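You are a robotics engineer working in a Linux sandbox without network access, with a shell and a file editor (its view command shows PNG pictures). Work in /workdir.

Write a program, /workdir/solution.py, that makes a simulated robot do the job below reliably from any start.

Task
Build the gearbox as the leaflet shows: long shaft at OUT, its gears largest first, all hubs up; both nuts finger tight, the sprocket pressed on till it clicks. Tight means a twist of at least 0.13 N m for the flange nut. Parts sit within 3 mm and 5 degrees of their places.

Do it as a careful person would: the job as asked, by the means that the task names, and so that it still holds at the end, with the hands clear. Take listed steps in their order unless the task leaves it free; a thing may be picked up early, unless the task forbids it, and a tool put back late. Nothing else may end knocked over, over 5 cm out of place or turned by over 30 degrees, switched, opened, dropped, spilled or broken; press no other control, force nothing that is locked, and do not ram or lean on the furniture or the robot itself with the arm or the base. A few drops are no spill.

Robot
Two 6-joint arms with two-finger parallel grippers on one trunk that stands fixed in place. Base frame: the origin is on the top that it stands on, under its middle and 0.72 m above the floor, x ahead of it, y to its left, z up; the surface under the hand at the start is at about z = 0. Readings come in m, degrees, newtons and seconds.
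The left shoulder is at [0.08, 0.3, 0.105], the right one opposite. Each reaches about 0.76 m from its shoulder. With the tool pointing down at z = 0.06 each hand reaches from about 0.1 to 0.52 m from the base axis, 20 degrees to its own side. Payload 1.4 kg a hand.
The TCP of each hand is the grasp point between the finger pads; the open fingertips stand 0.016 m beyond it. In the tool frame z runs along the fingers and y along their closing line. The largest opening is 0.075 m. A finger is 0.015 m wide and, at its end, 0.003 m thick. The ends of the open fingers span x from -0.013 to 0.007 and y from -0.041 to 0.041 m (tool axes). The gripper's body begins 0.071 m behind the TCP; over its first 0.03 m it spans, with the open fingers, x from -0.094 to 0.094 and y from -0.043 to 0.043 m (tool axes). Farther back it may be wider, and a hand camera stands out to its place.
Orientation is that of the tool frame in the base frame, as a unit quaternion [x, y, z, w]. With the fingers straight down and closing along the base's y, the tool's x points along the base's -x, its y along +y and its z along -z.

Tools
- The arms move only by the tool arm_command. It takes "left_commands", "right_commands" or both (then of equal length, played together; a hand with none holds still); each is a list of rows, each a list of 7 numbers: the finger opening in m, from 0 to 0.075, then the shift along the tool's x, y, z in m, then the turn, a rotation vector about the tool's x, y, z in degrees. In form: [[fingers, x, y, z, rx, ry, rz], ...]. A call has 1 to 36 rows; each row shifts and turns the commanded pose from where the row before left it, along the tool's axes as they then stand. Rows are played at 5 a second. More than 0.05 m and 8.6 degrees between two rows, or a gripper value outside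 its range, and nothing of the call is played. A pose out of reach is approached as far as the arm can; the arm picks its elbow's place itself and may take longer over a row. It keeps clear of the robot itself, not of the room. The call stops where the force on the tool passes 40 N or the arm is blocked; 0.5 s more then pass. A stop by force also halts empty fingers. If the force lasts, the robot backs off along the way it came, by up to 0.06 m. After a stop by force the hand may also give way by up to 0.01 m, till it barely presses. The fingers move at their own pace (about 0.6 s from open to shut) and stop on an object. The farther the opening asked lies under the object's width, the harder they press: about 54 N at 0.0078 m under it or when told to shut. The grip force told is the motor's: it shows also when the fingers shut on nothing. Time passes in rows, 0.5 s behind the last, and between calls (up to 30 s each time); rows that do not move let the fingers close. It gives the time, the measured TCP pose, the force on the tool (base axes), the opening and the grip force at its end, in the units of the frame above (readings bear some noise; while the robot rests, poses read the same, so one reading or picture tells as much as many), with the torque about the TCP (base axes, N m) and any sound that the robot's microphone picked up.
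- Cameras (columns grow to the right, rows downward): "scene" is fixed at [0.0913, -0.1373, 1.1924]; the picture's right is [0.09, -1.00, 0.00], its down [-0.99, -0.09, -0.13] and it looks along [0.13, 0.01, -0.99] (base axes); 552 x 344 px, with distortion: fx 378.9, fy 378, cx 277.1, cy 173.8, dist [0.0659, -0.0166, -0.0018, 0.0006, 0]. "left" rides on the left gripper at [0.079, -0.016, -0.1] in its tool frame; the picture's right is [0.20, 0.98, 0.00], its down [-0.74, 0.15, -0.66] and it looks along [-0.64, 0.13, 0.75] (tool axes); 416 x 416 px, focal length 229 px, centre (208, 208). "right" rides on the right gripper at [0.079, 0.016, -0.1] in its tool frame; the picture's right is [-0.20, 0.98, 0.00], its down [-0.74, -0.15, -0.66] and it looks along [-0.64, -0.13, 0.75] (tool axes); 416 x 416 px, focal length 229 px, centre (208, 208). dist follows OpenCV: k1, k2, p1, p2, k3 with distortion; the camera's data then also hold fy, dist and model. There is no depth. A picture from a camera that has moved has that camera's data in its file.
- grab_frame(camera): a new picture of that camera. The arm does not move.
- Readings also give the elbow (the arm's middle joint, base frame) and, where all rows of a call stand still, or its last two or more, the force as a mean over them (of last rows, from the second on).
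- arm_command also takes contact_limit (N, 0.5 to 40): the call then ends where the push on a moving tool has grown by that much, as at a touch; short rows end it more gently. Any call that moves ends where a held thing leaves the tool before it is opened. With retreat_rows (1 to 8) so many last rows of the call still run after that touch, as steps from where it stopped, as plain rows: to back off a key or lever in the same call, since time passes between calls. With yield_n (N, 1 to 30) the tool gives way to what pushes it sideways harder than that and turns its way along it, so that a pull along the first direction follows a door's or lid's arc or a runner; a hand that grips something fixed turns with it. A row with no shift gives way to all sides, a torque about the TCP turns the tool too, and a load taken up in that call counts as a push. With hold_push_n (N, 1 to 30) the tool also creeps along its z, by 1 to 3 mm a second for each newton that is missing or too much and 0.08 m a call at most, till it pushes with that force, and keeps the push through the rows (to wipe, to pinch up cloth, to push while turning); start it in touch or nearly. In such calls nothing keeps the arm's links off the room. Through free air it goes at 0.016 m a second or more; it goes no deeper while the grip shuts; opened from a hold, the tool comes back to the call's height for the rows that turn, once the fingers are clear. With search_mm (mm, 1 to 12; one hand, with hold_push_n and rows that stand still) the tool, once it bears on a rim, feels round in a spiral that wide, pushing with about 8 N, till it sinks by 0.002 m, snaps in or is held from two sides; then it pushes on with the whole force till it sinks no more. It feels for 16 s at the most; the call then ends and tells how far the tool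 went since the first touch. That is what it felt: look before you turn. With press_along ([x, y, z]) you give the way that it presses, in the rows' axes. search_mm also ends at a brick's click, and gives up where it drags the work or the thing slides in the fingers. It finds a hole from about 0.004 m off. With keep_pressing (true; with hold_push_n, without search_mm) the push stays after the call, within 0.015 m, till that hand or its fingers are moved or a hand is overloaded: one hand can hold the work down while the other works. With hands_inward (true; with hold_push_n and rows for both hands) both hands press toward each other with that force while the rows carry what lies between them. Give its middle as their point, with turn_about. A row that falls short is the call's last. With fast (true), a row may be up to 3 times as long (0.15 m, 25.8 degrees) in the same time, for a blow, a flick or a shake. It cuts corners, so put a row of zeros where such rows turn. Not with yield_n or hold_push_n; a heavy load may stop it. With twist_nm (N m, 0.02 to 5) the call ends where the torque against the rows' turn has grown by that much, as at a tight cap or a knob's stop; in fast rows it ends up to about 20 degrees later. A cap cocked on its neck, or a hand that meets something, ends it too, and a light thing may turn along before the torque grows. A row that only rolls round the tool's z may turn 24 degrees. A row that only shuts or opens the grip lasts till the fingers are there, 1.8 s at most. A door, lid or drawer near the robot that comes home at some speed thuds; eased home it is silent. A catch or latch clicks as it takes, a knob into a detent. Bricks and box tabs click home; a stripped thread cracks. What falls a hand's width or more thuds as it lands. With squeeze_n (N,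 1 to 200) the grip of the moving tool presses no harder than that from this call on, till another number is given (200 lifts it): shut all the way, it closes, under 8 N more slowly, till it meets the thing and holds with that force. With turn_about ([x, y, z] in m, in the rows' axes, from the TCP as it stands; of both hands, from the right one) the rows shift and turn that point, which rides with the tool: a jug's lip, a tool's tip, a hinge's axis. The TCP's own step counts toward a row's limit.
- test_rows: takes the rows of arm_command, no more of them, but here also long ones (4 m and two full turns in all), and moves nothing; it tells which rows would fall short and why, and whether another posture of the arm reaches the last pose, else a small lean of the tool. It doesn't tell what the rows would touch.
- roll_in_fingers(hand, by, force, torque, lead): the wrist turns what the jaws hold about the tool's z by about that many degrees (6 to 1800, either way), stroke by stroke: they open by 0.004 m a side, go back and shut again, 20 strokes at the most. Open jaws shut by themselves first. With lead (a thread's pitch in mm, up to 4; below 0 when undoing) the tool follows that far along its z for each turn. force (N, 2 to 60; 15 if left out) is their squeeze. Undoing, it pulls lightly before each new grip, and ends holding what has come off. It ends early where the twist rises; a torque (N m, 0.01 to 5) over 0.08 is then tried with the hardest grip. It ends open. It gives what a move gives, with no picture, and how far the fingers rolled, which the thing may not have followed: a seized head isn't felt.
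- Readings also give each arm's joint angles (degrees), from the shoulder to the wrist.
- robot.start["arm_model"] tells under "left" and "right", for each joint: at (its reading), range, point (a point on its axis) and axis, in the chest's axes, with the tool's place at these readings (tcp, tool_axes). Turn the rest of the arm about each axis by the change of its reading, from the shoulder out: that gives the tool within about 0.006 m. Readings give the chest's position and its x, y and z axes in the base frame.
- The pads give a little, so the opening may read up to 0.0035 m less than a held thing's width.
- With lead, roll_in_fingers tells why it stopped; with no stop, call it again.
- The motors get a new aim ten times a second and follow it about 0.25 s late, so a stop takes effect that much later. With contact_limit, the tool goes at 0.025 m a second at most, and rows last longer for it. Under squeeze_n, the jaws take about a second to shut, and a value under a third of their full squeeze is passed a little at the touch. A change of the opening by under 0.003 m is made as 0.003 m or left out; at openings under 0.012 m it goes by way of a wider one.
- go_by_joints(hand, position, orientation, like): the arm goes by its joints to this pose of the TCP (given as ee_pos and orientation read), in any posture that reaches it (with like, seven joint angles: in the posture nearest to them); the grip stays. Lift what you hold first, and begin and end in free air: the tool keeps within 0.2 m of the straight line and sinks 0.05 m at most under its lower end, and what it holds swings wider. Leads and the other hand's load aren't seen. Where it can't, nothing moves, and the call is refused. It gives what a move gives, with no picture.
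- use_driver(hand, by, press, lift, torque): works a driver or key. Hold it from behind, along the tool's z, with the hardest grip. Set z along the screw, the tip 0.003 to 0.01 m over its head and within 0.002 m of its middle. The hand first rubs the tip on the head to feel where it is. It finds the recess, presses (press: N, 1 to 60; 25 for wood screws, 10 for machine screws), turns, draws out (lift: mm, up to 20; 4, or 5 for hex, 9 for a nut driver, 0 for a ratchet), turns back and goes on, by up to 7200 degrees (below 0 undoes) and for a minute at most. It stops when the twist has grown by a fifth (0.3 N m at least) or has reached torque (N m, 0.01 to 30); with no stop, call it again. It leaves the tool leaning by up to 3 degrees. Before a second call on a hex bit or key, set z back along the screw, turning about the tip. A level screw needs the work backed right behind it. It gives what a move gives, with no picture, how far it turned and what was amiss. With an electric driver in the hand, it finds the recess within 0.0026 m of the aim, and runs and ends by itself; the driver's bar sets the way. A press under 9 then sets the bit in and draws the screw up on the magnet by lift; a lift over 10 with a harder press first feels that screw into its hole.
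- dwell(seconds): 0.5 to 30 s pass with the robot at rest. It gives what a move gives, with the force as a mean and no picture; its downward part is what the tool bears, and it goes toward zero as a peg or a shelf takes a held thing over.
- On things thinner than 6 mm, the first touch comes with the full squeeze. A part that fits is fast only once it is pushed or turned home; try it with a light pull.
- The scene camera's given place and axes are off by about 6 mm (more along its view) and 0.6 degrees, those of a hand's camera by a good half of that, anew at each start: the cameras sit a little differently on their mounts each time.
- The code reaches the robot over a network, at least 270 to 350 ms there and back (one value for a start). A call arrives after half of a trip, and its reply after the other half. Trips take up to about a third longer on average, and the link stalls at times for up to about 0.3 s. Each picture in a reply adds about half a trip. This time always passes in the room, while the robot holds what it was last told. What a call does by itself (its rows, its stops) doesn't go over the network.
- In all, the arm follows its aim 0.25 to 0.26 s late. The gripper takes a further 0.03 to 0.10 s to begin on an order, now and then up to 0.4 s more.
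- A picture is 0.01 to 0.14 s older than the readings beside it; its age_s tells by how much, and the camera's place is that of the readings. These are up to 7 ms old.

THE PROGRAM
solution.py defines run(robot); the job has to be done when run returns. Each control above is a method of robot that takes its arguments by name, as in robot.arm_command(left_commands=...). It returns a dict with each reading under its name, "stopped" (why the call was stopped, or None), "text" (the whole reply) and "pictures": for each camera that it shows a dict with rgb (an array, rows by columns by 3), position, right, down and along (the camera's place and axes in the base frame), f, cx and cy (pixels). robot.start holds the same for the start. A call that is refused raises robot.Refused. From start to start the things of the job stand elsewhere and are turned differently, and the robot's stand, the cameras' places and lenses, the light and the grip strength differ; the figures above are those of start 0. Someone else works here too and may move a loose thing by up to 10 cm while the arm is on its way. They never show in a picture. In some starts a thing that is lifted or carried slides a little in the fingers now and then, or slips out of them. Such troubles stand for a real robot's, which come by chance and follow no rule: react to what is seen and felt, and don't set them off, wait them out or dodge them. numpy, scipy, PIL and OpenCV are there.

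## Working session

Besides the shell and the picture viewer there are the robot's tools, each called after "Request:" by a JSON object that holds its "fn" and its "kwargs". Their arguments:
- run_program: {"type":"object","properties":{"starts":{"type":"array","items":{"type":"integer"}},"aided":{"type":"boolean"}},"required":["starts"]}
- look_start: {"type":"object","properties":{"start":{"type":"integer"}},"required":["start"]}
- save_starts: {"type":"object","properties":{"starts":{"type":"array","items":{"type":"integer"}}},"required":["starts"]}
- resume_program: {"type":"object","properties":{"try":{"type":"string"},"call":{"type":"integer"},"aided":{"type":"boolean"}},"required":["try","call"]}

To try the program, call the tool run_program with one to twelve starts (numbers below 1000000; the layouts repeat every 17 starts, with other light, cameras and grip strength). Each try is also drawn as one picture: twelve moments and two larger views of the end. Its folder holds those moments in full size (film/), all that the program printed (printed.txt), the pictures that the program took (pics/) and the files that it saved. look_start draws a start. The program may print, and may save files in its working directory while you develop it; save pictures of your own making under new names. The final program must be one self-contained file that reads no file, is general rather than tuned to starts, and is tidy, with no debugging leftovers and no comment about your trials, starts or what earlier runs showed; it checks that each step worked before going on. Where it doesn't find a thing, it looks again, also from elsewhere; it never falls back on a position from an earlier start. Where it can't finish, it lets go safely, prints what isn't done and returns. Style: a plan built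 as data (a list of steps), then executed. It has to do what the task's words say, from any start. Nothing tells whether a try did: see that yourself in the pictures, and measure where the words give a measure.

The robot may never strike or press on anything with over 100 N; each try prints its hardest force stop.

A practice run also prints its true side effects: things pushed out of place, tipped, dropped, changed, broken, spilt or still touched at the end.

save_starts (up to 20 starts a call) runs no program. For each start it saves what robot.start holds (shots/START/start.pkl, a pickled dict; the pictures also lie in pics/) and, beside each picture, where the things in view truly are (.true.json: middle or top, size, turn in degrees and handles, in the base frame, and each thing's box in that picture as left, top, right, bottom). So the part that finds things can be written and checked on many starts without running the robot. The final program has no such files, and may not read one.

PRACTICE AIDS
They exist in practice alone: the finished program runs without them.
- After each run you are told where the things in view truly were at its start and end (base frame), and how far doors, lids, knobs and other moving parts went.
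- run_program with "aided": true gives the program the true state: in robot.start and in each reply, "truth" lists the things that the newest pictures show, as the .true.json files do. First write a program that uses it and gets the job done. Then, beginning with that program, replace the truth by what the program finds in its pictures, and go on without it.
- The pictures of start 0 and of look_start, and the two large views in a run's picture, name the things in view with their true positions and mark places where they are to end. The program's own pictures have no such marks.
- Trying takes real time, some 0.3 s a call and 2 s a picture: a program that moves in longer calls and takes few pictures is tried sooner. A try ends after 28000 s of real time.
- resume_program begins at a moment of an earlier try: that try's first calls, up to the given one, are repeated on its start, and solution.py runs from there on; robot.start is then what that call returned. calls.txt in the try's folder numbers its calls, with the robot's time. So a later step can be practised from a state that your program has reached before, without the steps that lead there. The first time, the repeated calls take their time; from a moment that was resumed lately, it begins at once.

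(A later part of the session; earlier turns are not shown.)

View /workdir/v/b.png

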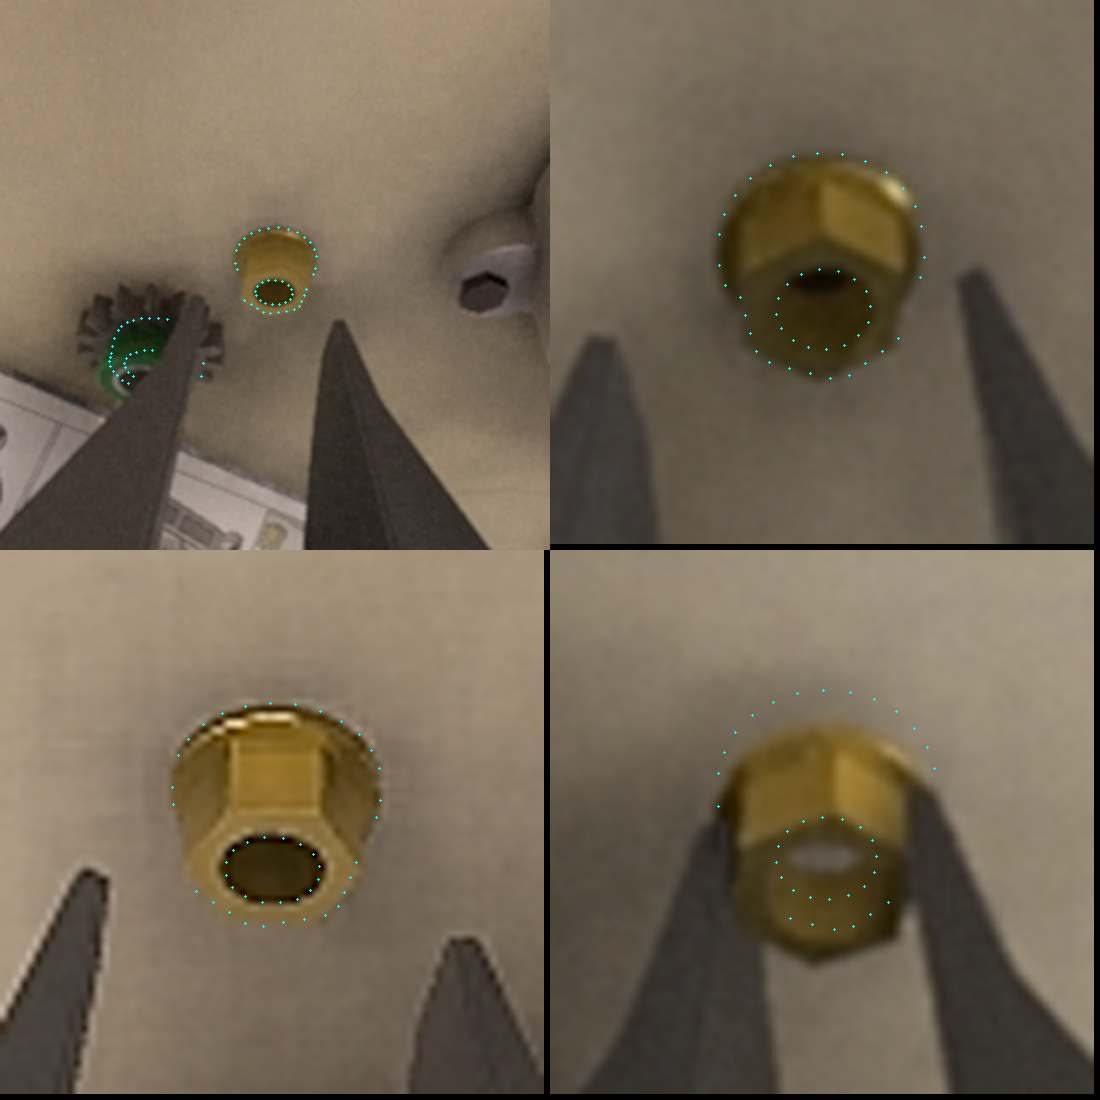

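```bash
cd /workdir; ls; wc -l src/*.py dev/*.py; cat src/a_geometry.py src/b_shapes.py
```

```text
dev
pics
runs
shots
solution.py
src
start0
v
   175 src/a_geometry.py
   213 src/b_shapes.py
   175 src/c_vision.py
   153 src/d_belief.py
   122 src/e_arm.py
   144 src/f_room.py
   202 src/g_handling.py
   211 src/h_assembly.py
    68 dev/ba.py
    29 dev/base0.py
    50 dev/base1.py
     5 dev/build.py
    58 dev/common.py
  1395 dev/core.py
    71 dev/dims.py
    45 dev/fake.py
    52 dev/ffit.py
    89 dev/hfit.py
    18 dev/kin0.py
    18 dev/m2.py
    15 dev/m3.py
    47 dev/meas.py
    12 dev/off.py
    13 dev/rect.py
    40 dev/sh.py
    10 dev/t1.py
    10 dev/t2.py
    48 dev/t3.py
    11 dev/t4.py
    19 dev/t5.py
     7 dev/t6.py
    15 dev/t7.py
    13 dev/t8.py
    11 dev/t9.py
    24 dev/trace.py
    24 dev/u.py
    36 dev/x1.py
    42 dev/x2.py
    30 dev/x3.py
    33 dev/x4.py
    12 dev/x5.py
    41 dev/x6.py
   116 dev/x7.py
   115 dev/x8.py
    90 dev/xh.py
     3 dev/xs.py
  4130 total
"""Builds the gearbox of the leaflet with a two-armed robot.

The arms' readings are degrees off, so every picture of a hand camera is matched
against outline models of the fingers, the housing and the parts. One Kalman
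filter learns from these matches where the things are and how each arm errs, and
all moves are planned in the true frame that results. The job itself is the
list PLAN at the end of the file.
"""
import itertools
from dataclasses import dataclass
from typing import Callable

import cv2
import numpy as np
from scipy.spatial.transform import Rotation

MM = 1e-3
DEG = np.pi / 180
SIDES = ("left", "right")
X, Y, Z = np.eye(3)
DOWN = np.diag([-1.0, 1.0, -1.0])


class Trouble(Exception):
    """A step did not work as it should."""


# ------------------------------------------------------------------ geometry

def turn(vector):
    """Rotation matrix of a rotation vector."""
    return cv2.Rodrigues(np.asarray(vector, float))[0]


def turn_vector(matrix):
    return Rotation.from_matrix(matrix).as_rotvec()


def frame(axes=np.eye(3), origin=(0, 0, 0)):
    pose = np.eye(4)
    pose[:3, :3], pose[:3, 3] = axes, origin
    return pose


def inverse(pose):
    return frame(pose[:3, :3].T, -pose[:3, :3].T @ pose[:3, 3])


def carry(pose, points):
    return np.asarray(points) @ pose[:3, :3].T + pose[:3, 3]


def shifted(pose, shift):
    return frame(pose[:3, :3], pose[:3, 3] + shift)


def twisted(pose, twist):
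    """The pose turned about its own origin and shifted, both in its parent's axes."""
    return frame(turn(twist[:3]) @ pose[:3, :3], pose[:3, 3] + twist[3:])


def twist_between(first, second):
    return np.r_[turn_vector(second[:3, :3] @ first[:3, :3].T), second[:3, 3] - first[:3, 3]]


def between(first, second, count):
    """Evenly spaced poses after the first, up to the second."""
    twist = twist_between(first, second)
    return [twisted(first, twist * step / count) for step in range(1, count + 1)]


def upright(position, yaw=0.0):
    return frame(turn(yaw * Z), position)


def tool_axes(yaw, tilt):
    """Fingers down, then tilted about their level closing line toward the heading yaw."""
    return turn(yaw * Z) @ turn(-tilt * Y) @ DOWN


def heading(vector):
    return np.arctan2(vector[1], vector[0])


def level(yaw):
    return np.array([np.cos(yaw), np.sin(yaw), 0.0])


def wrap(angle, period=2 * np.pi):
    return (angle + period / 2) % period - period / 2


def length(vectors):
    return np.linalg.norm(vectors, axis=-1)


def lean_of(pose):
    return np.arccos(np.clip(pose[2, 2], -1, 1))


def lever(offset):
    """Takes a twist about one point to the twist about the point that far from it."""
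    matrix = np.eye(6)
    matrix[3:, :3] = np.cross(np.eye(3), offset).T
    return matrix


def both_parts(axes):
    return np.kron(np.eye(2), axes)


class Linkage:
    """Kinematics of one arm; its joints are swing, shoulder, elbow, pitch, lean and roll."""

    MOVING = [0, 1, 3, 4, 5, 6]
    AXES = np.array([Z, Y, Y, Y, X, Z])
    SQUARE = np.array([0, 0, 90, 90, 90, 0]) * DEG
    MASSES = np.array([1.4, 1.0, 0.4, 0.4, 0.9])

    def __init__(self, start, side):
        model = start["arm_model"][side]
        points, axes, at, ranges = (np.array(model[key], float)[self.MOVING] for key in ("point", "axis", "at", "range"))
        moved, spots, self.signs = frame(origin=start["chest position"]), [], np.ones(6)
        for joint in range(6):
            spots.append(carry(moved, points[joint]))
            self.signs[joint] = np.sign(moved[:3, :3] @ axes[joint] @ self.AXES[joint])
            spin = turn(axes[joint] / length(axes[joint]) * (self.SQUARE[joint] - at[joint] * DEG))
            moved = moved @ frame(spin, points[joint] - spin @ points[joint])
        base, shoulder, elbow, pitch, lean, roll = spots
        wrist = np.array([roll[0], base[1], lean[2]])
        self.base = np.array([base[0], base[1], shoulder[2]])
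        chain = [self.base, shoulder, elbow, pitch, wrist, wrist, carry(moved, model["tcp"])]
        self.links = np.diff(chain, axis=0) * [1, 0, 1]
        self.limits = np.sort((ranges * DEG - self.SQUARE[:, None]) * self.signs[:, None])
        self.straight = -np.arctan2(self.links[2, 0], self.links[2, 2])

    def from_reading(self, degrees):
        return (np.array(degrees)[self.MOVING] * DEG - self.SQUARE) * self.signs

    def forward(self, joints):
        """The tool's pose, the joints' places followed by the TCP, and the joints' axes."""
        axes, spots, hinges = np.eye(3), [self.base], []
        for angle, axis, link in zip(joints, self.AXES, self.links):
            hinges.append(axes @ axis)
            axes = axes @ turn(angle * axis)
            spots.append(spots[-1] + axes @ link)
        return frame(axes @ DOWN, spots[-1]), np.array(spots), np.array(hinges)

    def solve(self, pose):
        """The joints for a pose, with the arm stretched toward it if it is too far."""
        axes = pose[:3, :3] @ DOWN
        wrist = pose[:3, 3] - axes @ self.links[5] - self.base
        swing = heading(wrist)
        rest = turn(-swing * Z) @ axes
        slope = np.arctan2(rest[0, 2], rest[2, 2])
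        out, _, up = np.array([length(wrist[:2]), 0, wrist[2]]) - self.links[0] - turn(slope * Y) @ self.links[3]
        upper, fore, span = length(self.links[1]), length(self.links[2]), np.hypot(out, up)
        bend = np.arccos(np.clip((span ** 2 - upper ** 2 - fore ** 2) / (2 * upper * fore), -1, 1))
        shoulder = np.arctan2(out, up) - np.arctan2(fore * np.sin(bend), upper + fore * np.cos(bend))
        elbow = bend + self.straight
        return np.array([swing, shoulder, elbow, slope - shoulder - elbow,
                         -np.arcsin(np.clip(rest[1, 2], -1, 1)), np.arctan2(rest[1, 0], rest[1, 1])])

    def slack(self, joints):
        """The least angle left to a joint's end or to the stretched arm."""
        ends = np.minimum(joints - self.limits[:, 0], self.limits[:, 1] - joints)
        return min(ends.min(), (joints[2] - self.straight - 8 * DEG) / 3)

    def loads(self, spots, hinges):
        """The torque of the arm's own weight about each joint."""
        middles = np.array([(spots[1] + spots[2]) / 2, (spots[2] + spots[3]) / 2, spots[3], spots[4],
                            spots[5] - hinges[5] * 0.075 + 0.15 * (spots[6] - spots[5] + hinges[5] * 0.166)])
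        arms = np.cross(middles[None] - spots[:6, None], -9.81 * Z * self.MASSES[:, None])
        borne = np.arange(1, 6)[None] >= np.arange(6)[:, None]
        return np.einsum("jmk,jm,jk->j", arms, borne, hinges)


# -------------------------------------------------------------------- shapes
# Shapes are given in mm, with the origin in the middle of the thing's foot. An edge
# point is a row: place, tangent, outward normal, and the contrast (inside minus outside,
# in brightness, red over green and blue over yellow; last, as a bright line).

LIGHT, DARK = np.array([1.0, 0, 0, 0]), np.array([-1.0, 0, 0, 0])
STEEL, RIDGE = np.array([0, 0, 1.5, 0]), np.array([0, 0, 0, 1.0])
BRASS, BRONZE = np.array([0, 0, -0.7, 0]), np.array([0, 0.3, -0.5, 0])
TINTS = {"red": np.array([0, 0.6, 0, 0]), "yellow": np.array([0.2, 0, -0.5, 0]),
         "blue": np.array([0, -0.2, 0.6, 0]), "green": np.array([0, -0.7, 0, 0])}

SEAT_Y, SEAT_TOP, SEAT_FLOOR = 25, 24.8, 16.5
POST_Y, POST_TOP, STUD_TOP = 88, 110, 137.5
BEARING_TALL, GEAR_TALL, TEETH_TALL, HUB = 11, 19, 11, 13.1
SHAFT_PIN, COLLAR_TOP, SHAFT_RADIUS = 14, 16.5, 7.5
BRIDGE_TALL, NUT_TALL, FLANGE_TALL, NUT_FLAT = 12, 12, 2, 7.5
SPROCKET_TALL, SPROCKET_DISC, SPROCKET_HUB = 15, 5, 13
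RACK_Y, RACK_TOP, RACK_HALF = 28, 19, (20, 50)
LEAFLET_HALF, LEAFLET_TALL, LEAFLET_LEAN = 210, 265, 27 * DEG


def edge_rows(places, tangents, normals, contrast):
    places = np.asarray(places, float) * MM
    return np.hstack([np.broadcast_to(part, (len(places), np.shape(part)[-1]))
                      for part in (places, tangents, normals, contrast)])


def circle(middle, radius, contrast, eye=None, facing=(-1, 1)):
    """A level circle; with an eye, only the arc whose normal faces it within these cosines."""
    angles = np.linspace(0, 2 * np.pi, int(np.clip(2.6 * radius, 16, 48)), endpoint=False)
    normals = np.c_[np.cos(angles), np.sin(angles), 0 * angles]
    if eye is not None:
        sight = eye - middle - radius * normals
        cosine = (normals * sight).sum(1) / length(sight)
        normals = normals[(cosine >= facing[0]) & (cosine <= facing[1])]
    return edge_rows(middle + radius * normals, np.cross(Z, normals), normals, contrast)


def line(first, second, outward, contrast, spacing=3.0):
    span = np.subtract(second, first)
    count = max(1, round(length(span) / spacing))
    return edge_rows(first + np.outer((np.arange(count) + 0.5) / count, span), span / length(span), outward, contrast)


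def flanks(foot, top, radii, contrast, eye):
    """The two side lines of an upright cone."""
    sight = (eye - foot) * [1, 1, 0]
    radius = radii[0] + (radii[1] - radii[0]) * (eye[2] - foot[2]) / (top - foot[2])
    spread = np.arccos(np.clip(radius / length(sight), -1, 1))
    normals = [level(heading(sight) + sign * spread) for sign in (1, -1)]
    return np.vstack([line(foot + radii[0] * normal, foot + (top - foot[2]) * Z + radii[1] * normal, normal, contrast)
                      for normal in normals])


def drum(foot, top, radius, contrast, eye):
    """The outline of an upright cylinder."""
    return np.vstack([circle(foot * [1, 1, 0] + top * Z, radius, contrast, eye, (-1, 0.05)),
                      circle(foot, radius, contrast, eye, (0.05, 1)), flanks(foot, top, (radius, radius), contrast, eye)])


def prism(corners, foot, top, contrast, eye, spacing=3.0):
    """The outline of an upright prism whose corners run anticlockwise."""
    rows = []
    for first, second in zip(corners, np.roll(corners, -1, 0)):
        normal = np.cross(second - first, Z) / length(second - first)
        height = foot if normal @ (eye - first) > 0 else top
        if height is not None:
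            rows.append(line(first + height * Z, second + height * Z, normal, contrast, spacing))
    return np.vstack(rows) if rows else np.zeros((0, 13))


RIM = [np.array([59, 0, 29.2])] + [59 * level(angle) + [0, 45, 29.2] for angle in np.linspace(0, np.pi / 2, 5)]


def housing_edges(eye):
    rows = []
    for sign in (1, -1):
        seat, post = sign * SEAT_Y * Y, sign * POST_Y * Y
        rows += [circle(seat + SEAT_TOP * Z, 23.3, LIGHT), circle(seat + SEAT_TOP * Z, 17.8, DARK, eye, (-1, 0.05)),
                 circle(seat + SEAT_FLOOR * Z, 11.7, DARK, eye, (-1, 0.2)),
                 flanks(post + 40 * Z, POST_TOP, (14.6, 11.8), DARK, eye),
                 circle(post + POST_TOP * Z, 11.8, STEEL, eye, (-1, 0)),
                 circle(post + STUD_TOP * Z, 4.2, STEEL, eye, (-1, 0.05))]
        for end in (1, -1):
            corners = [corner * [end, sign, 1] for corner in RIM]
            rows += [line(first, second, [end, sign, 0], RIDGE) for first, second in zip(corners, corners[1:])]
            rows.append(line(seat + [28 * end, 0, 18], seat + [48 * end, 0, 18], Y, RIDGE))
            if end * eye[0] > 40:
                rows.append(circle(np.array([63.7 * end, 78.2 * sign, 16.2]), 5, DARK, eye, (-1, 0.05)))
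    return np.vstack(rows)


def rack_edges(eye):
    corners = np.array([[1, -1, 0], [1, 1, 0], [-1, 1, 0], [-1, -1, 0]]) * [*RACK_HALF, 0]
    return prism(corners, 0, RACK_TOP, 2 * BRONZE, eye)


def leaflet_edges(eye):
    foot, rise = LEAFLET_HALF * Y, LEAFLET_TALL * (Z + np.tan(LEAFLET_LEAN) * X)
    return np.vstack([line(first, second, outward, LIGHT + STEEL / 2, 10) for first, second, outward in
                      ((-foot, foot, -rise), (foot, foot + rise, Y), (-foot, rise - foot, -Y))])


def bearing_edges(eye):
    top = BEARING_TALL * Z
    return np.vstack([circle(top, 14.45, DARK), circle(top, 11.05, LIGHT), circle(top, 17.2, STEEL, eye, (-1, 0))])


def shaft_edges(tall):
    def edges(eye):
        return np.vstack([circle(COLLAR_TOP * Z, 12.3, STEEL), circle((tall - 1.5) * Z, 7.1, STEEL)])
    return edges


def gear_edges(colour):
    def edges(eye):
        return np.vstack([drum(TEETH_TALL * Z, GEAR_TALL, HUB, TINTS[colour], eye), circle(GEAR_TALL * Z, 8.85, -TINTS[colour])])
    return edges


def bridge_edges(eye):
    rows = []
    for sign in (1, -1):
        bush, hole = sign * SEAT_Y * Y + BRIDGE_TALL * Z, sign * POST_Y * Y + BRIDGE_TALL * Z
        rows += [circle(bush, 11.1, BRONZE), circle(hole, 5.5, DARK),
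                 line([19 * sign, -80, BRIDGE_TALL], [19 * sign, 80, BRIDGE_TALL], sign * X, STEEL + 0.3 * LIGHT, 5)]
    return np.vstack(rows)


def nut_edges(eye):
    corners = np.array([level(angle) for angle in np.arange(30, 390, 60) * DEG]) * NUT_FLAT / np.cos(30 * DEG)
    return np.vstack([circle(0 * Z, 10.5, BRASS, eye, (0, 1)), circle(FLANGE_TALL * Z, 10.5, BRASS, eye, (-0.3, 0)),
                      circle(NUT_TALL * Z, 4.6, DARK), prism(corners, None, NUT_TALL, BRASS, eye, 2.0)])


def sprocket_edges(eye):
    rows = [circle(SPROCKET_TALL * Z, 7.7, DARK, eye, (-1, -0.1)), circle(SPROCKET_TALL * Z, SPROCKET_HUB, LIGHT, eye, (0.1, 1))]
    for angle in np.arange(0, 360, 30) * DEG:
        for middle, radius, bearing in ((0 * Z, 26, angle + 15 * DEG), (24.5 * level(angle), -4.2, angle - 50 * DEG),
                                        (24.5 * level(angle), -4.2, angle), (24.5 * level(angle), -4.2, angle + 50 * DEG)):
            normal = level(bearing)
            place = middle + radius * normal
            height = 0 if normal @ (eye - place) > 0 else SPROCKET_DISC
            rows.append(edge_rows([place + height * Z], np.cross(Z, normal), normal, DARK))
    return np.vstack(rows)


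FINGER_Z = np.array([13.6, 12, 4, -4, -12, -24, -36, -46, -71])
FINGER_INNER = np.array([-0.2, -0.1, 0.3, 0.7, 1.1, 1.7, 2.3, 2.8, 4.0])
FINGER_OUTER = np.array([2.6, 3.0, 4.4, 5.9, 7.1, 11.9, 16.9, 21.0, 30.0])
FINGER_BACK = np.array([5.0, -3.6, -12.9, -20.7, -27.5, -37.9, -48.2, -56.2, -90.0])
FINGER_FRONT = 7.0


def finger_lines(width, sign):
    """A finger's front outer, front inner and back inner edge in the tool's frame."""
    front, inner, outer = 0 * FINGER_Z + FINGER_FRONT, width / 2 + FINGER_INNER, width / 2 + FINGER_OUTER
    return np.c_[front, sign * outer, FINGER_Z], np.c_[front, sign * inner, FINGER_Z], np.c_[FINGER_BACK, sign * inner, FINGER_Z]


def finger_edges(width):
    def edges(eye):
        rows = []
        for sign in (1, -1):
            outer, front, back = finger_lines(width, sign)
            rows.append(line(outer[0], front[0], X + Z, DARK, 1.0))
            for corners, normal in ((outer[:-1], sign * Y), (back[1:-2], -sign * Y)):
                rows += [line(first, second, normal, DARK) for first, second in zip(corners, corners[1:])]
        return np.vstack(rows)
    return edges


@dataclass(frozen=True)
class Shape:
    """solids are upright cylinders (x, y, radius, foot, top); period is the turn that leaves it the same."""
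    edges: Callable
    solids: tuple = ()
    period: float = 0.0

    @property
    def tall(self):
        return max(solid[4] for solid in self.solids) * MM


def shaft_shape(tall):
    return Shape(shaft_edges(tall), ((0, 0, SHAFT_RADIUS, 0, tall - 1.5), (0, 0, 12, SHAFT_PIN, COLLAR_TOP)))


def gear_shape(colour, teeth):
    return Shape(gear_edges(colour), ((0, 0, 1.25 * (teeth + 2), 0, TEETH_TALL), (0, 0, HUB, TEETH_TALL, GEAR_TALL)))


TEETH = {"small red gear": 14, "large red gear": 26, "small yellow gear": 16, "large yellow gear": 24,
         "small blue gear": 17, "large blue gear": 23, "small green gear": 15, "large green gear": 25}
POSTS = tuple(solid for y in (POST_Y, -POST_Y)
              for solid in ((0, y, 14.5, 0, 60), (0, y, 12.5, 60, POST_TOP), (0, y, 5, POST_TOP, STUD_TOP)))
WALL = tuple((x * end, y * sign, 5, 0, 28.5) for first, second in zip(RIM, RIM[1:]) for end in (1, -1) for sign in (1, -1)
             for x, y in line(first, second, X, RIDGE, 11)[:, :2] / MM)
FLOOR = tuple((0, y, 56, 0, 14) for y in (-45, 0, 45)) + tuple((x, y, 11, 0, 14) for x in (-64, 64) for y in (-78, 78))
SHAPES = {
    "housing": Shape(housing_edges, POSTS + WALL + FLOOR, np.pi),
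    "leaflet": Shape(leaflet_edges),
    "rack": Shape(rack_edges, tuple((0, y, 20, 0, RACK_TOP) for y in range(-36, 37, 18)), np.pi),
    "bearing": Shape(bearing_edges, ((0, 0, 17.5, 0, BEARING_TALL),)),
    "long shaft": shaft_shape(128),
    "short shaft": shaft_shape(106),
    "bridge": Shape(bridge_edges, tuple((0, y, 19, 0, BRIDGE_TALL) for y in range(-85, 86, 17)), np.pi),
    "nut": Shape(nut_edges, ((0, 0, 10.5, 0, FLANGE_TALL), (0, 0, NUT_FLAT, FLANGE_TALL, NUT_TALL)), 60 * DEG),
    "sprocket": Shape(sprocket_edges, ((0, 0, 26, 0, SPROCKET_DISC), (0, 0, SPROCKET_HUB, SPROCKET_DISC, SPROCKET_TALL)), 30 * DEG),
    **{name: gear_shape(name.split()[1], teeth) for name, teeth in TEETH.items()},
}
```

```bash
cd /workdir; cat src/c_vision.py src/d_belief.py
```

```text
# -------------------------------------------------------------------- vision

def sample(image, pixels):
    """Bilinear values of an image at an array of pixels with two leading axes."""
    return cv2.remap(image, (pixels - 0.5).astype(np.float32), None, cv2.INTER_LINEAR, borderMode=cv2.BORDER_REPLICATE)


def hidden_by(points, eye, solids, shrink=0.8 * MM):
    """Which points lie behind one of the upright cylinders, seen from the eye."""
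    if not len(solids):
        return np.zeros(len(points), bool)
    sight = (eye - points)[:, None]
    rise = np.where(abs(sight[..., 2]) < 1e-6, 1e-6, sight[..., 2])
    ends = np.sort([(solids[:, 3] + shrink - points[:, 2:]) / rise, (solids[:, 4] - shrink - points[:, 2:]) / rise], axis=0)
    first, last = np.maximum(ends[0], 0), np.minimum(ends[1], 1)
    offset = solids[None, :, :2] - points[:, None, :2]
    nearest = np.clip((offset * sight[..., :2]).sum(-1) / ((sight[..., :2] ** 2).sum(-1) + 1e-12), first, np.maximum(first, last))
    return ((last > first) & (length(nearest[..., None] * sight[..., :2] - offset) < solids[:, 2] - shrink)).any(1)


class View:
    """A picture in logarithmic brightness and opponent colours, with the camera's pose."""

    def __init__(self, picture, side=None):
        self.side = side
        axes = np.array([picture["right"], picture["down"], picture["along"]]).T
        self.told = frame(Rotation.from_matrix(axes).as_matrix(), picture["position"])
        self.pose = self.told
        self.focal = np.array([picture["f"], picture.get("fy", picture["f"])])
        self.centre = np.array([picture["cx"], picture["cy"]])
        self.distortion = picture.get("dist")
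        red, green, blue = cv2.split(np.log(cv2.GaussianBlur(np.float32(picture["rgb"]), (0, 0), 0.7) + 12))
        self.image = cv2.merge([(red + green + blue) / 3, red - green, blue - (red + green) / 2])
        self.free = np.ones(red.shape, np.float32)

    @property
    def eye(self):
        return self.pose[:3, 3]

    def project(self, points):
        local = (points - self.eye) @ self.pose[:3, :3]
        flat = np.where(local[..., 2:] > 0.01, local[..., :2] / np.maximum(local[..., 2:], 0.01), 9.0)
        if self.distortion is not None:
            k1, k2, p1, p2, k3 = self.distortion
            x, y = np.moveaxis(np.clip(flat, -1.3, 1.3), -1, 0)
            square = x * x + y * y
            gain = 1 + square * (k1 + square * (k2 + square * k3))
            flat = np.stack([x * gain + 2 * p1 * x * y + p2 * (square + 2 * x * x),
                             y * gain + 2 * p2 * x * y + p1 * (square + 2 * y * y)], -1)
        return flat * self.focal + self.centre

    def inside(self, pixels, border=3):
        return ((pixels > border) & (pixels < np.array(self.free.shape[::-1]) - border)).all(-1)

    def shows(self, pixels):
        return self.inside(pixels) & (sample(self.free, np.atleast_2d(pixels)[None] if pixels.ndim < 3 else pixels)
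                                      .reshape(pixels.shape[:-1]) > 0.5)

    def hide_gripper(self, tool, width):
        """Blanks out the fingers and the gripper's body."""
        covered = np.zeros(self.free.shape, np.uint8)
        body = np.array(list(itertools.product((16, -60), (-70, 70), (-69, -80))))
        pieces = [body]
        for sign in (1, -1):
            corners = np.array(finger_lines(width / MM, sign))
            pieces += [corners[:, step:step + 2].reshape(-1, 3) for step in range(len(FINGER_Z) - 1)]
        for piece in pieces:
            cv2.fillConvexPoly(covered, cv2.convexHull(np.int32(self.project(carry(tool, piece * MM)))), 1)
        self.free = np.float32(cv2.dilate(np.maximum.accumulate(covered * (np.arange(len(covered)) > 340)[:, None], 0).astype(np.uint8)
                                          | covered, np.ones((5, 5), np.uint8)) == 0)


@dataclass
class Match:
    """An outline laid on a picture: the twist that fits, its information, and how much of it was found."""
    twist: np.ndarray
    information: np.ndarray
    target: np.ndarray
    share: float
    count: int
    score: float


class Outline:
    """The edge points of a thing that a view should show, and the search for them."""

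    STRONG = 0.12

    def __init__(self, view, shape, pose, solids, masked=True):
        self.view, self.shape, self.pose, self.solids, self.masked = view, shape, pose, solids, masked

    def lay(self, twist):
        """Pixels, normals in the picture, their derivative by the twist, and contrasts."""
        view, pose = self.view, twisted(self.pose, twist)
        eye = carry(inverse(pose), view.eye)
        rows = self.shape.edges(eye / MM)
        rows = rows[~hidden_by(rows[:, :3], eye, np.reshape(self.shape.solids, (-1, 5)) * MM)]
        points = carry(pose, rows[:, :3])
        pixels = view.project(points)
        seen = (view.shows(pixels) if self.masked else view.inside(pixels)) & ~hidden_by(points, view.eye, self.solids, -0.7 * MM)
        rows, points, pixels = rows[seen], points[seen], pixels[seen]
        by_shift = np.stack([view.project(points + 1e-5 * axis) - pixels for axis in (X, Y, Z)], -1) / 1e-5
        along, outward = (np.einsum("nij,nj->ni", by_shift, rows[:, part] @ pose[:3, :3].T) for part in (slice(3, 6), slice(6, 9)))
        normals = along[:, ::-1] * [1, -1] / (length(along)[:, None] + 1e-9)
        normals *= np.sign((normals * outward).sum(1))[:, None]
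        derivative = np.concatenate([np.cross((points - pose[:3, 3])[:, None], by_shift), by_shift], -1)
        return pixels, normals, derivative, rows[:, 9:]

    def coarse(self, twist, spread, tries):
        """The best few twists from sliding the outline over the picture."""
        pixels, normals, derivative, contrasts = self.lay(twist)
        if len(pixels) < 8:
            return []
        mean = derivative.mean(0)
        scatter = mean @ spread @ mean.T + np.eye(2)
        if np.trace(scatter) < 4.5:
            return [twist]
        reach = np.minimum(3.5 * np.sqrt(np.diag(scatter)), 60)
        slides = np.stack(np.meshgrid(*(np.arange(-half, half + 1, 1.5) for half in reach)), -1)
        pick = slice(None, None, 1 + len(pixels) // 160)
        spots, normals, contrasts = slides.reshape(-1, 1, 2) + pixels[pick], normals[pick], contrasts[pick]
        inner, middle, outer = (sample(self.view.image, spots + step * normals) for step in (-2, 0, 2))
        answer = ((inner - outer) * contrasts[:, :3]).sum(-1) + contrasts[:, 3] * (middle - (inner + outer) / 2)[..., 0]
        found = (np.tanh(answer / (2 * self.STRONG)) * self.view.inside(spots)).mean(1).reshape(slides.shape[:2])
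        found = np.float32(found - 0.01 * np.einsum("abi,ij,abj->ab", slides, np.linalg.inv(scatter), slides))
        peaks = np.argwhere(found >= cv2.dilate(found, np.ones((5, 5), np.uint8)))
        peaks = sorted(peaks, key=lambda peak: -found[tuple(peak)])[:tries]
        gain = spread @ mean.T @ np.linalg.inv(scatter - 0.99 * np.eye(2))
        return [twist + gain @ slides[tuple(peak)] for peak in peaks]

    def measure(self, pixels, normals, contrasts, reach):
        """How far along its normal each point's edge lies, and how clear that edge is."""
        steps = np.arange(-reach - 2, reach + 2.1, 0.5)
        spots = pixels[:, None] + steps[:, None] * normals[:, None]
        tangents = normals[:, None, ::-1] * [1, -1]
        profile = sum(sample(self.view.image, spots + step * tangents) for step in (-0.8, 0, 0.8)) / 3
        answer = np.einsum("nsc,nc->ns", profile[:, 3:-5] - profile[:, 5:-3], contrasts[:, :3])
        answer += contrasts[:, 3:] * (profile[:, 4:-4] - (profile[:, :-8] + profile[:, 8:]) / 2)[..., 0]
        steps = steps[4:-4]
        before, here, after = answer[:, :-2], answer[:, 1:-1], answer[:, 2:]
        merit = np.where((here >= before) & (here >= after), here, 0) * np.exp(-0.5 * (steps[1:-1] / reach) ** 2)
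        best = (np.arange(len(pixels)), merit.argmax(1))
        offsets = steps[1:-1][best[1]] + 0.25 * (before - after)[best] / np.minimum((before - 2 * here + after)[best], -1e-6)
        clear = np.where(merit[best] > 0.2 * self.STRONG, np.minimum(here[best] / self.STRONG, 1), 0)
        return np.where(clear > 0, offsets, 0), clear

    def refine(self, twist, spread, reaches):
        for reach in reaches:
            pixels, normals, derivative, contrasts = self.lay(twist)
            if len(pixels) < 8:
                return None
            offsets, clear = self.measure(pixels, normals, contrasts, reach)
            slope = np.einsum("ni,nij->nj", normals, derivative)
            wanted, misses = offsets + slope @ twist, offsets
            for scale in (reach, reach / 2, reach / 4):
                weights = clear / (1 + (misses / scale) ** 2) / 0.6 ** 2
                information, target = slope.T @ (weights[:, None] * slope), slope.T @ (weights * wanted)
                pull = np.linalg.solve(np.eye(6) + information @ spread, target)
                twist = spread @ pull
                misses = wanted - slope @ twist
        found = (np.minimum(2 * clear, 1) * np.exp(-0.5 * (misses / 0.7) ** 2)).sum()
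        return Match(twist, information, target, found / len(pixels), len(pixels), found / (len(pixels) + 10) - 0.004 * pull @ twist)

    def match(self, spread, tries=3):
        """The best fit, given the covariance of the thing's twist against the camera."""
        yaws, period = [0.0], self.shape.period
        axis = self.pose[:3, 2]
        doubt = np.sqrt(max(axis @ spread[:3, :3] @ axis, 0))
        if period and doubt > period / 8:
            yaws = np.arange(-2, 3) * period / 5
        starts = [twist for yaw in yaws for twist in self.coarse(np.r_[yaw * axis, 0, 0, 0], spread, tries if len(yaws) == 1 else 1)]
        matches = [self.refine(twist, spread, (4, 3, 2.5, 2, 1.5, 1.5)) for twist in starts]
        return max((match for match in matches if match), key=lambda match: match.score, default=None)


# -------------------------------------------------------------------- belief

class Belief:
    """The Kalman filter. Its members keep their own estimates and get a slot in the covariance."""

    SIZE = 216

    def __init__(self):
        self.spread = np.zeros((self.SIZE, self.SIZE))
        self.members = []

    def enrol(self, member, sigmas):
        first = self.members[-1].slot.stop if self.members else 0
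        member.slot = slice(first, first + len(sigmas))
        self.members.append(member)
        self.reset(member, sigmas)

    def reset(self, member, sigmas):
        self.fade(member.slot, 0.0)
        self.loosen(member.slot, sigmas)

    def fade(self, slot, kept):
        self.spread[slot] *= np.reshape(kept, (-1, 1))
        self.spread[:, slot] *= kept

    def loosen(self, slot, sigmas):
        self.spread[slot, slot] += np.diag(np.square(sigmas))

    def update(self, slope, noise, information, target):
        """Takes in a measurement of slope @ state + noise, given in information form."""
        shared = self.spread @ slope.T
        gain = shared @ np.linalg.inv(np.eye(len(slope)) + information @ (slope @ shared + noise))
        change = gain @ target
        self.spread -= gain @ information @ shared.T
        self.spread = (self.spread + self.spread.T) / 2
        for member in self.members:
            member.correct(change[member.slot])


def sigmas_of(lean, yaw, across, up):
    """Standard deviations of an upright thing's twist, from degrees and mm."""
    return np.array([lean * DEG, lean * DEG, yaw * DEG, across * MM, across * MM, up * MM])


class Body:
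    """Something with an uncertain pose in its parent's frame; with no parent, in the base frame."""

    def __init__(self, belief, local, sigmas, parent=None):
        self.belief, self.local, self.parent = belief, local, parent
        belief.enrol(self, sigmas)

    @property
    def pose(self):
        return self.parent.pose @ self.local if self.parent else self.local

    @property
    def position(self):
        return self.pose[:3, 3]

    def correct(self, change):
        self.local = twisted(self.local, change)

    def slope(self):
        """The derivative of its twist in the base frame by the filter's state."""
        if not self.parent:
            return np.eye(6, Belief.SIZE, self.slot.start)
        outer = self.parent.pose
        slope = lever(outer[:3, :3] @ self.local[:3, 3]) @ self.parent.slope()
        slope[:, self.slot] = both_parts(outer[:3, :3])
        return slope

    def slope_against(self, other):
        return self.slope() - lever(self.position - other.pose[:3, 3]) @ other.slope()

    def doubt_against(self, other):
        """The standard deviation of its level position as seen from the other."""
        slope = self.slope_against(other)[3:5]
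        return np.sqrt(np.linalg.eigvalsh(slope @ self.belief.spread @ slope.T)[-1])

    def put(self, parent, local, sigmas):
        self.parent, self.local = parent, local
        self.belief.reset(self, sigmas)


class Thing(Body):
    def __init__(self, belief, kind):
        super().__init__(belief, np.eye(4), np.zeros(6))
        self.kind, self.shape, self.known = kind, SHAPES[kind], False

    def put(self, parent, local, sigmas):
        super().put(parent, local, sigmas)
        self.known = True

    def solids(self):
        """Its cylinders in the base frame."""
        solids = np.reshape(self.shape.solids, (-1, 5)) * MM
        middles = carry(self.pose, np.c_[solids[:, :2], solids[:, 3:].mean(1)])
        halves = (solids[:, 4] - solids[:, 3]) / 2
        return np.c_[middles[:, :2], solids[:, 2], middles[:, 2] - halves, middles[:, 2] + halves]


class Hand:
    """Where a tool truly is. Each joint errs by an offset, a give under load, a scale and a drift."""

    OFFSET = np.array([2.5, 2.5, 2.5, 2.5, 2.5, 2.5]) * DEG
    GIVE = np.array([0.0, 0.15, 0.3, 0.5, 0.5, 0.0]) * DEG
    SCALE = np.array([0.6, 0.6, 0.6, 0.6, 0.6, 0.6]) * DEG
    DRIFT = np.array([0.2, 0.15, 0.15, 0.25, 0.25, 0.25]) * DEG

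    def __init__(self, belief, start, side):
        self.belief, self.side, self.linkage = belief, side, Linkage(start, side)
        self.errors = np.zeros((4, 6))
        belief.enrol(self, np.r_[self.OFFSET, self.GIVE, self.SCALE, self.DRIFT])
        self.home = self.joints = self.linkage.from_reading(start[side + "_joint angles"])
        self.width = start[side + "_width"]
        picture = start["pictures"][side]
        sign = 1 if side == "left" else -1
        axes = np.array([[0.2029 * sign, 0.9792, 0], [-0.7382, 0.1530 * sign, -0.6570], [-0.6434, 0.1333 * sign, 0.7539]]).T
        self.mount = frame(Rotation.from_matrix(axes).as_matrix(), np.array([78.9, -16.45 * sign, -100.1]) * MM)
        self.camera = Body(belief, self.mount, np.repeat([0.25 * DEG, 3 * MM], 3), self)
        self.read(View(picture).told @ inverse(self.mount))

    def factors(self, joints):
        loads = self.linkage.loads(*self.linkage.forward(joints)[1:])
        return np.array([np.ones(6), loads, joints - self.home, np.ones(6)])

    def read(self, told):
        """Takes in the tool's pose as the motors tell it."""
        joints = self.linkage.solve(told)
        kept = np.exp(-abs(joints - self.joints) / (20 * DEG) - length(joints - self.joints) / (120 * DEG))
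        drift = slice(self.slot.stop - 6, self.slot.stop)
        self.belief.fade(drift, kept)
        self.belief.loosen(drift, self.DRIFT * np.sqrt(1 - kept ** 2))
        self.errors[3] *= kept
        self.told, self.joints, self.now = told, joints, self.factors(joints)
        self.correct(np.zeros(24))

    def correct(self, change):
        self.errors += change.reshape(4, 6)
        self.pose, spots, hinges = self.linkage.forward(self.joints + (self.errors * self.now).sum(0))
        self.by_joints = np.hstack([hinges, np.cross(hinges, spots[6] - spots[:6])]).T

    def slope(self):
        slope = np.zeros((6, Belief.SIZE))
        slope[:, self.slot] = np.tile(self.by_joints, 4) * self.now.ravel()
        return slope

    def joints_for(self, pose):
        """What the joints read when the tool truly has this pose."""
        joints = self.linkage.solve(pose)
        return joints - (self.errors * self.factors(joints - self.errors[0])).sum(0)
```

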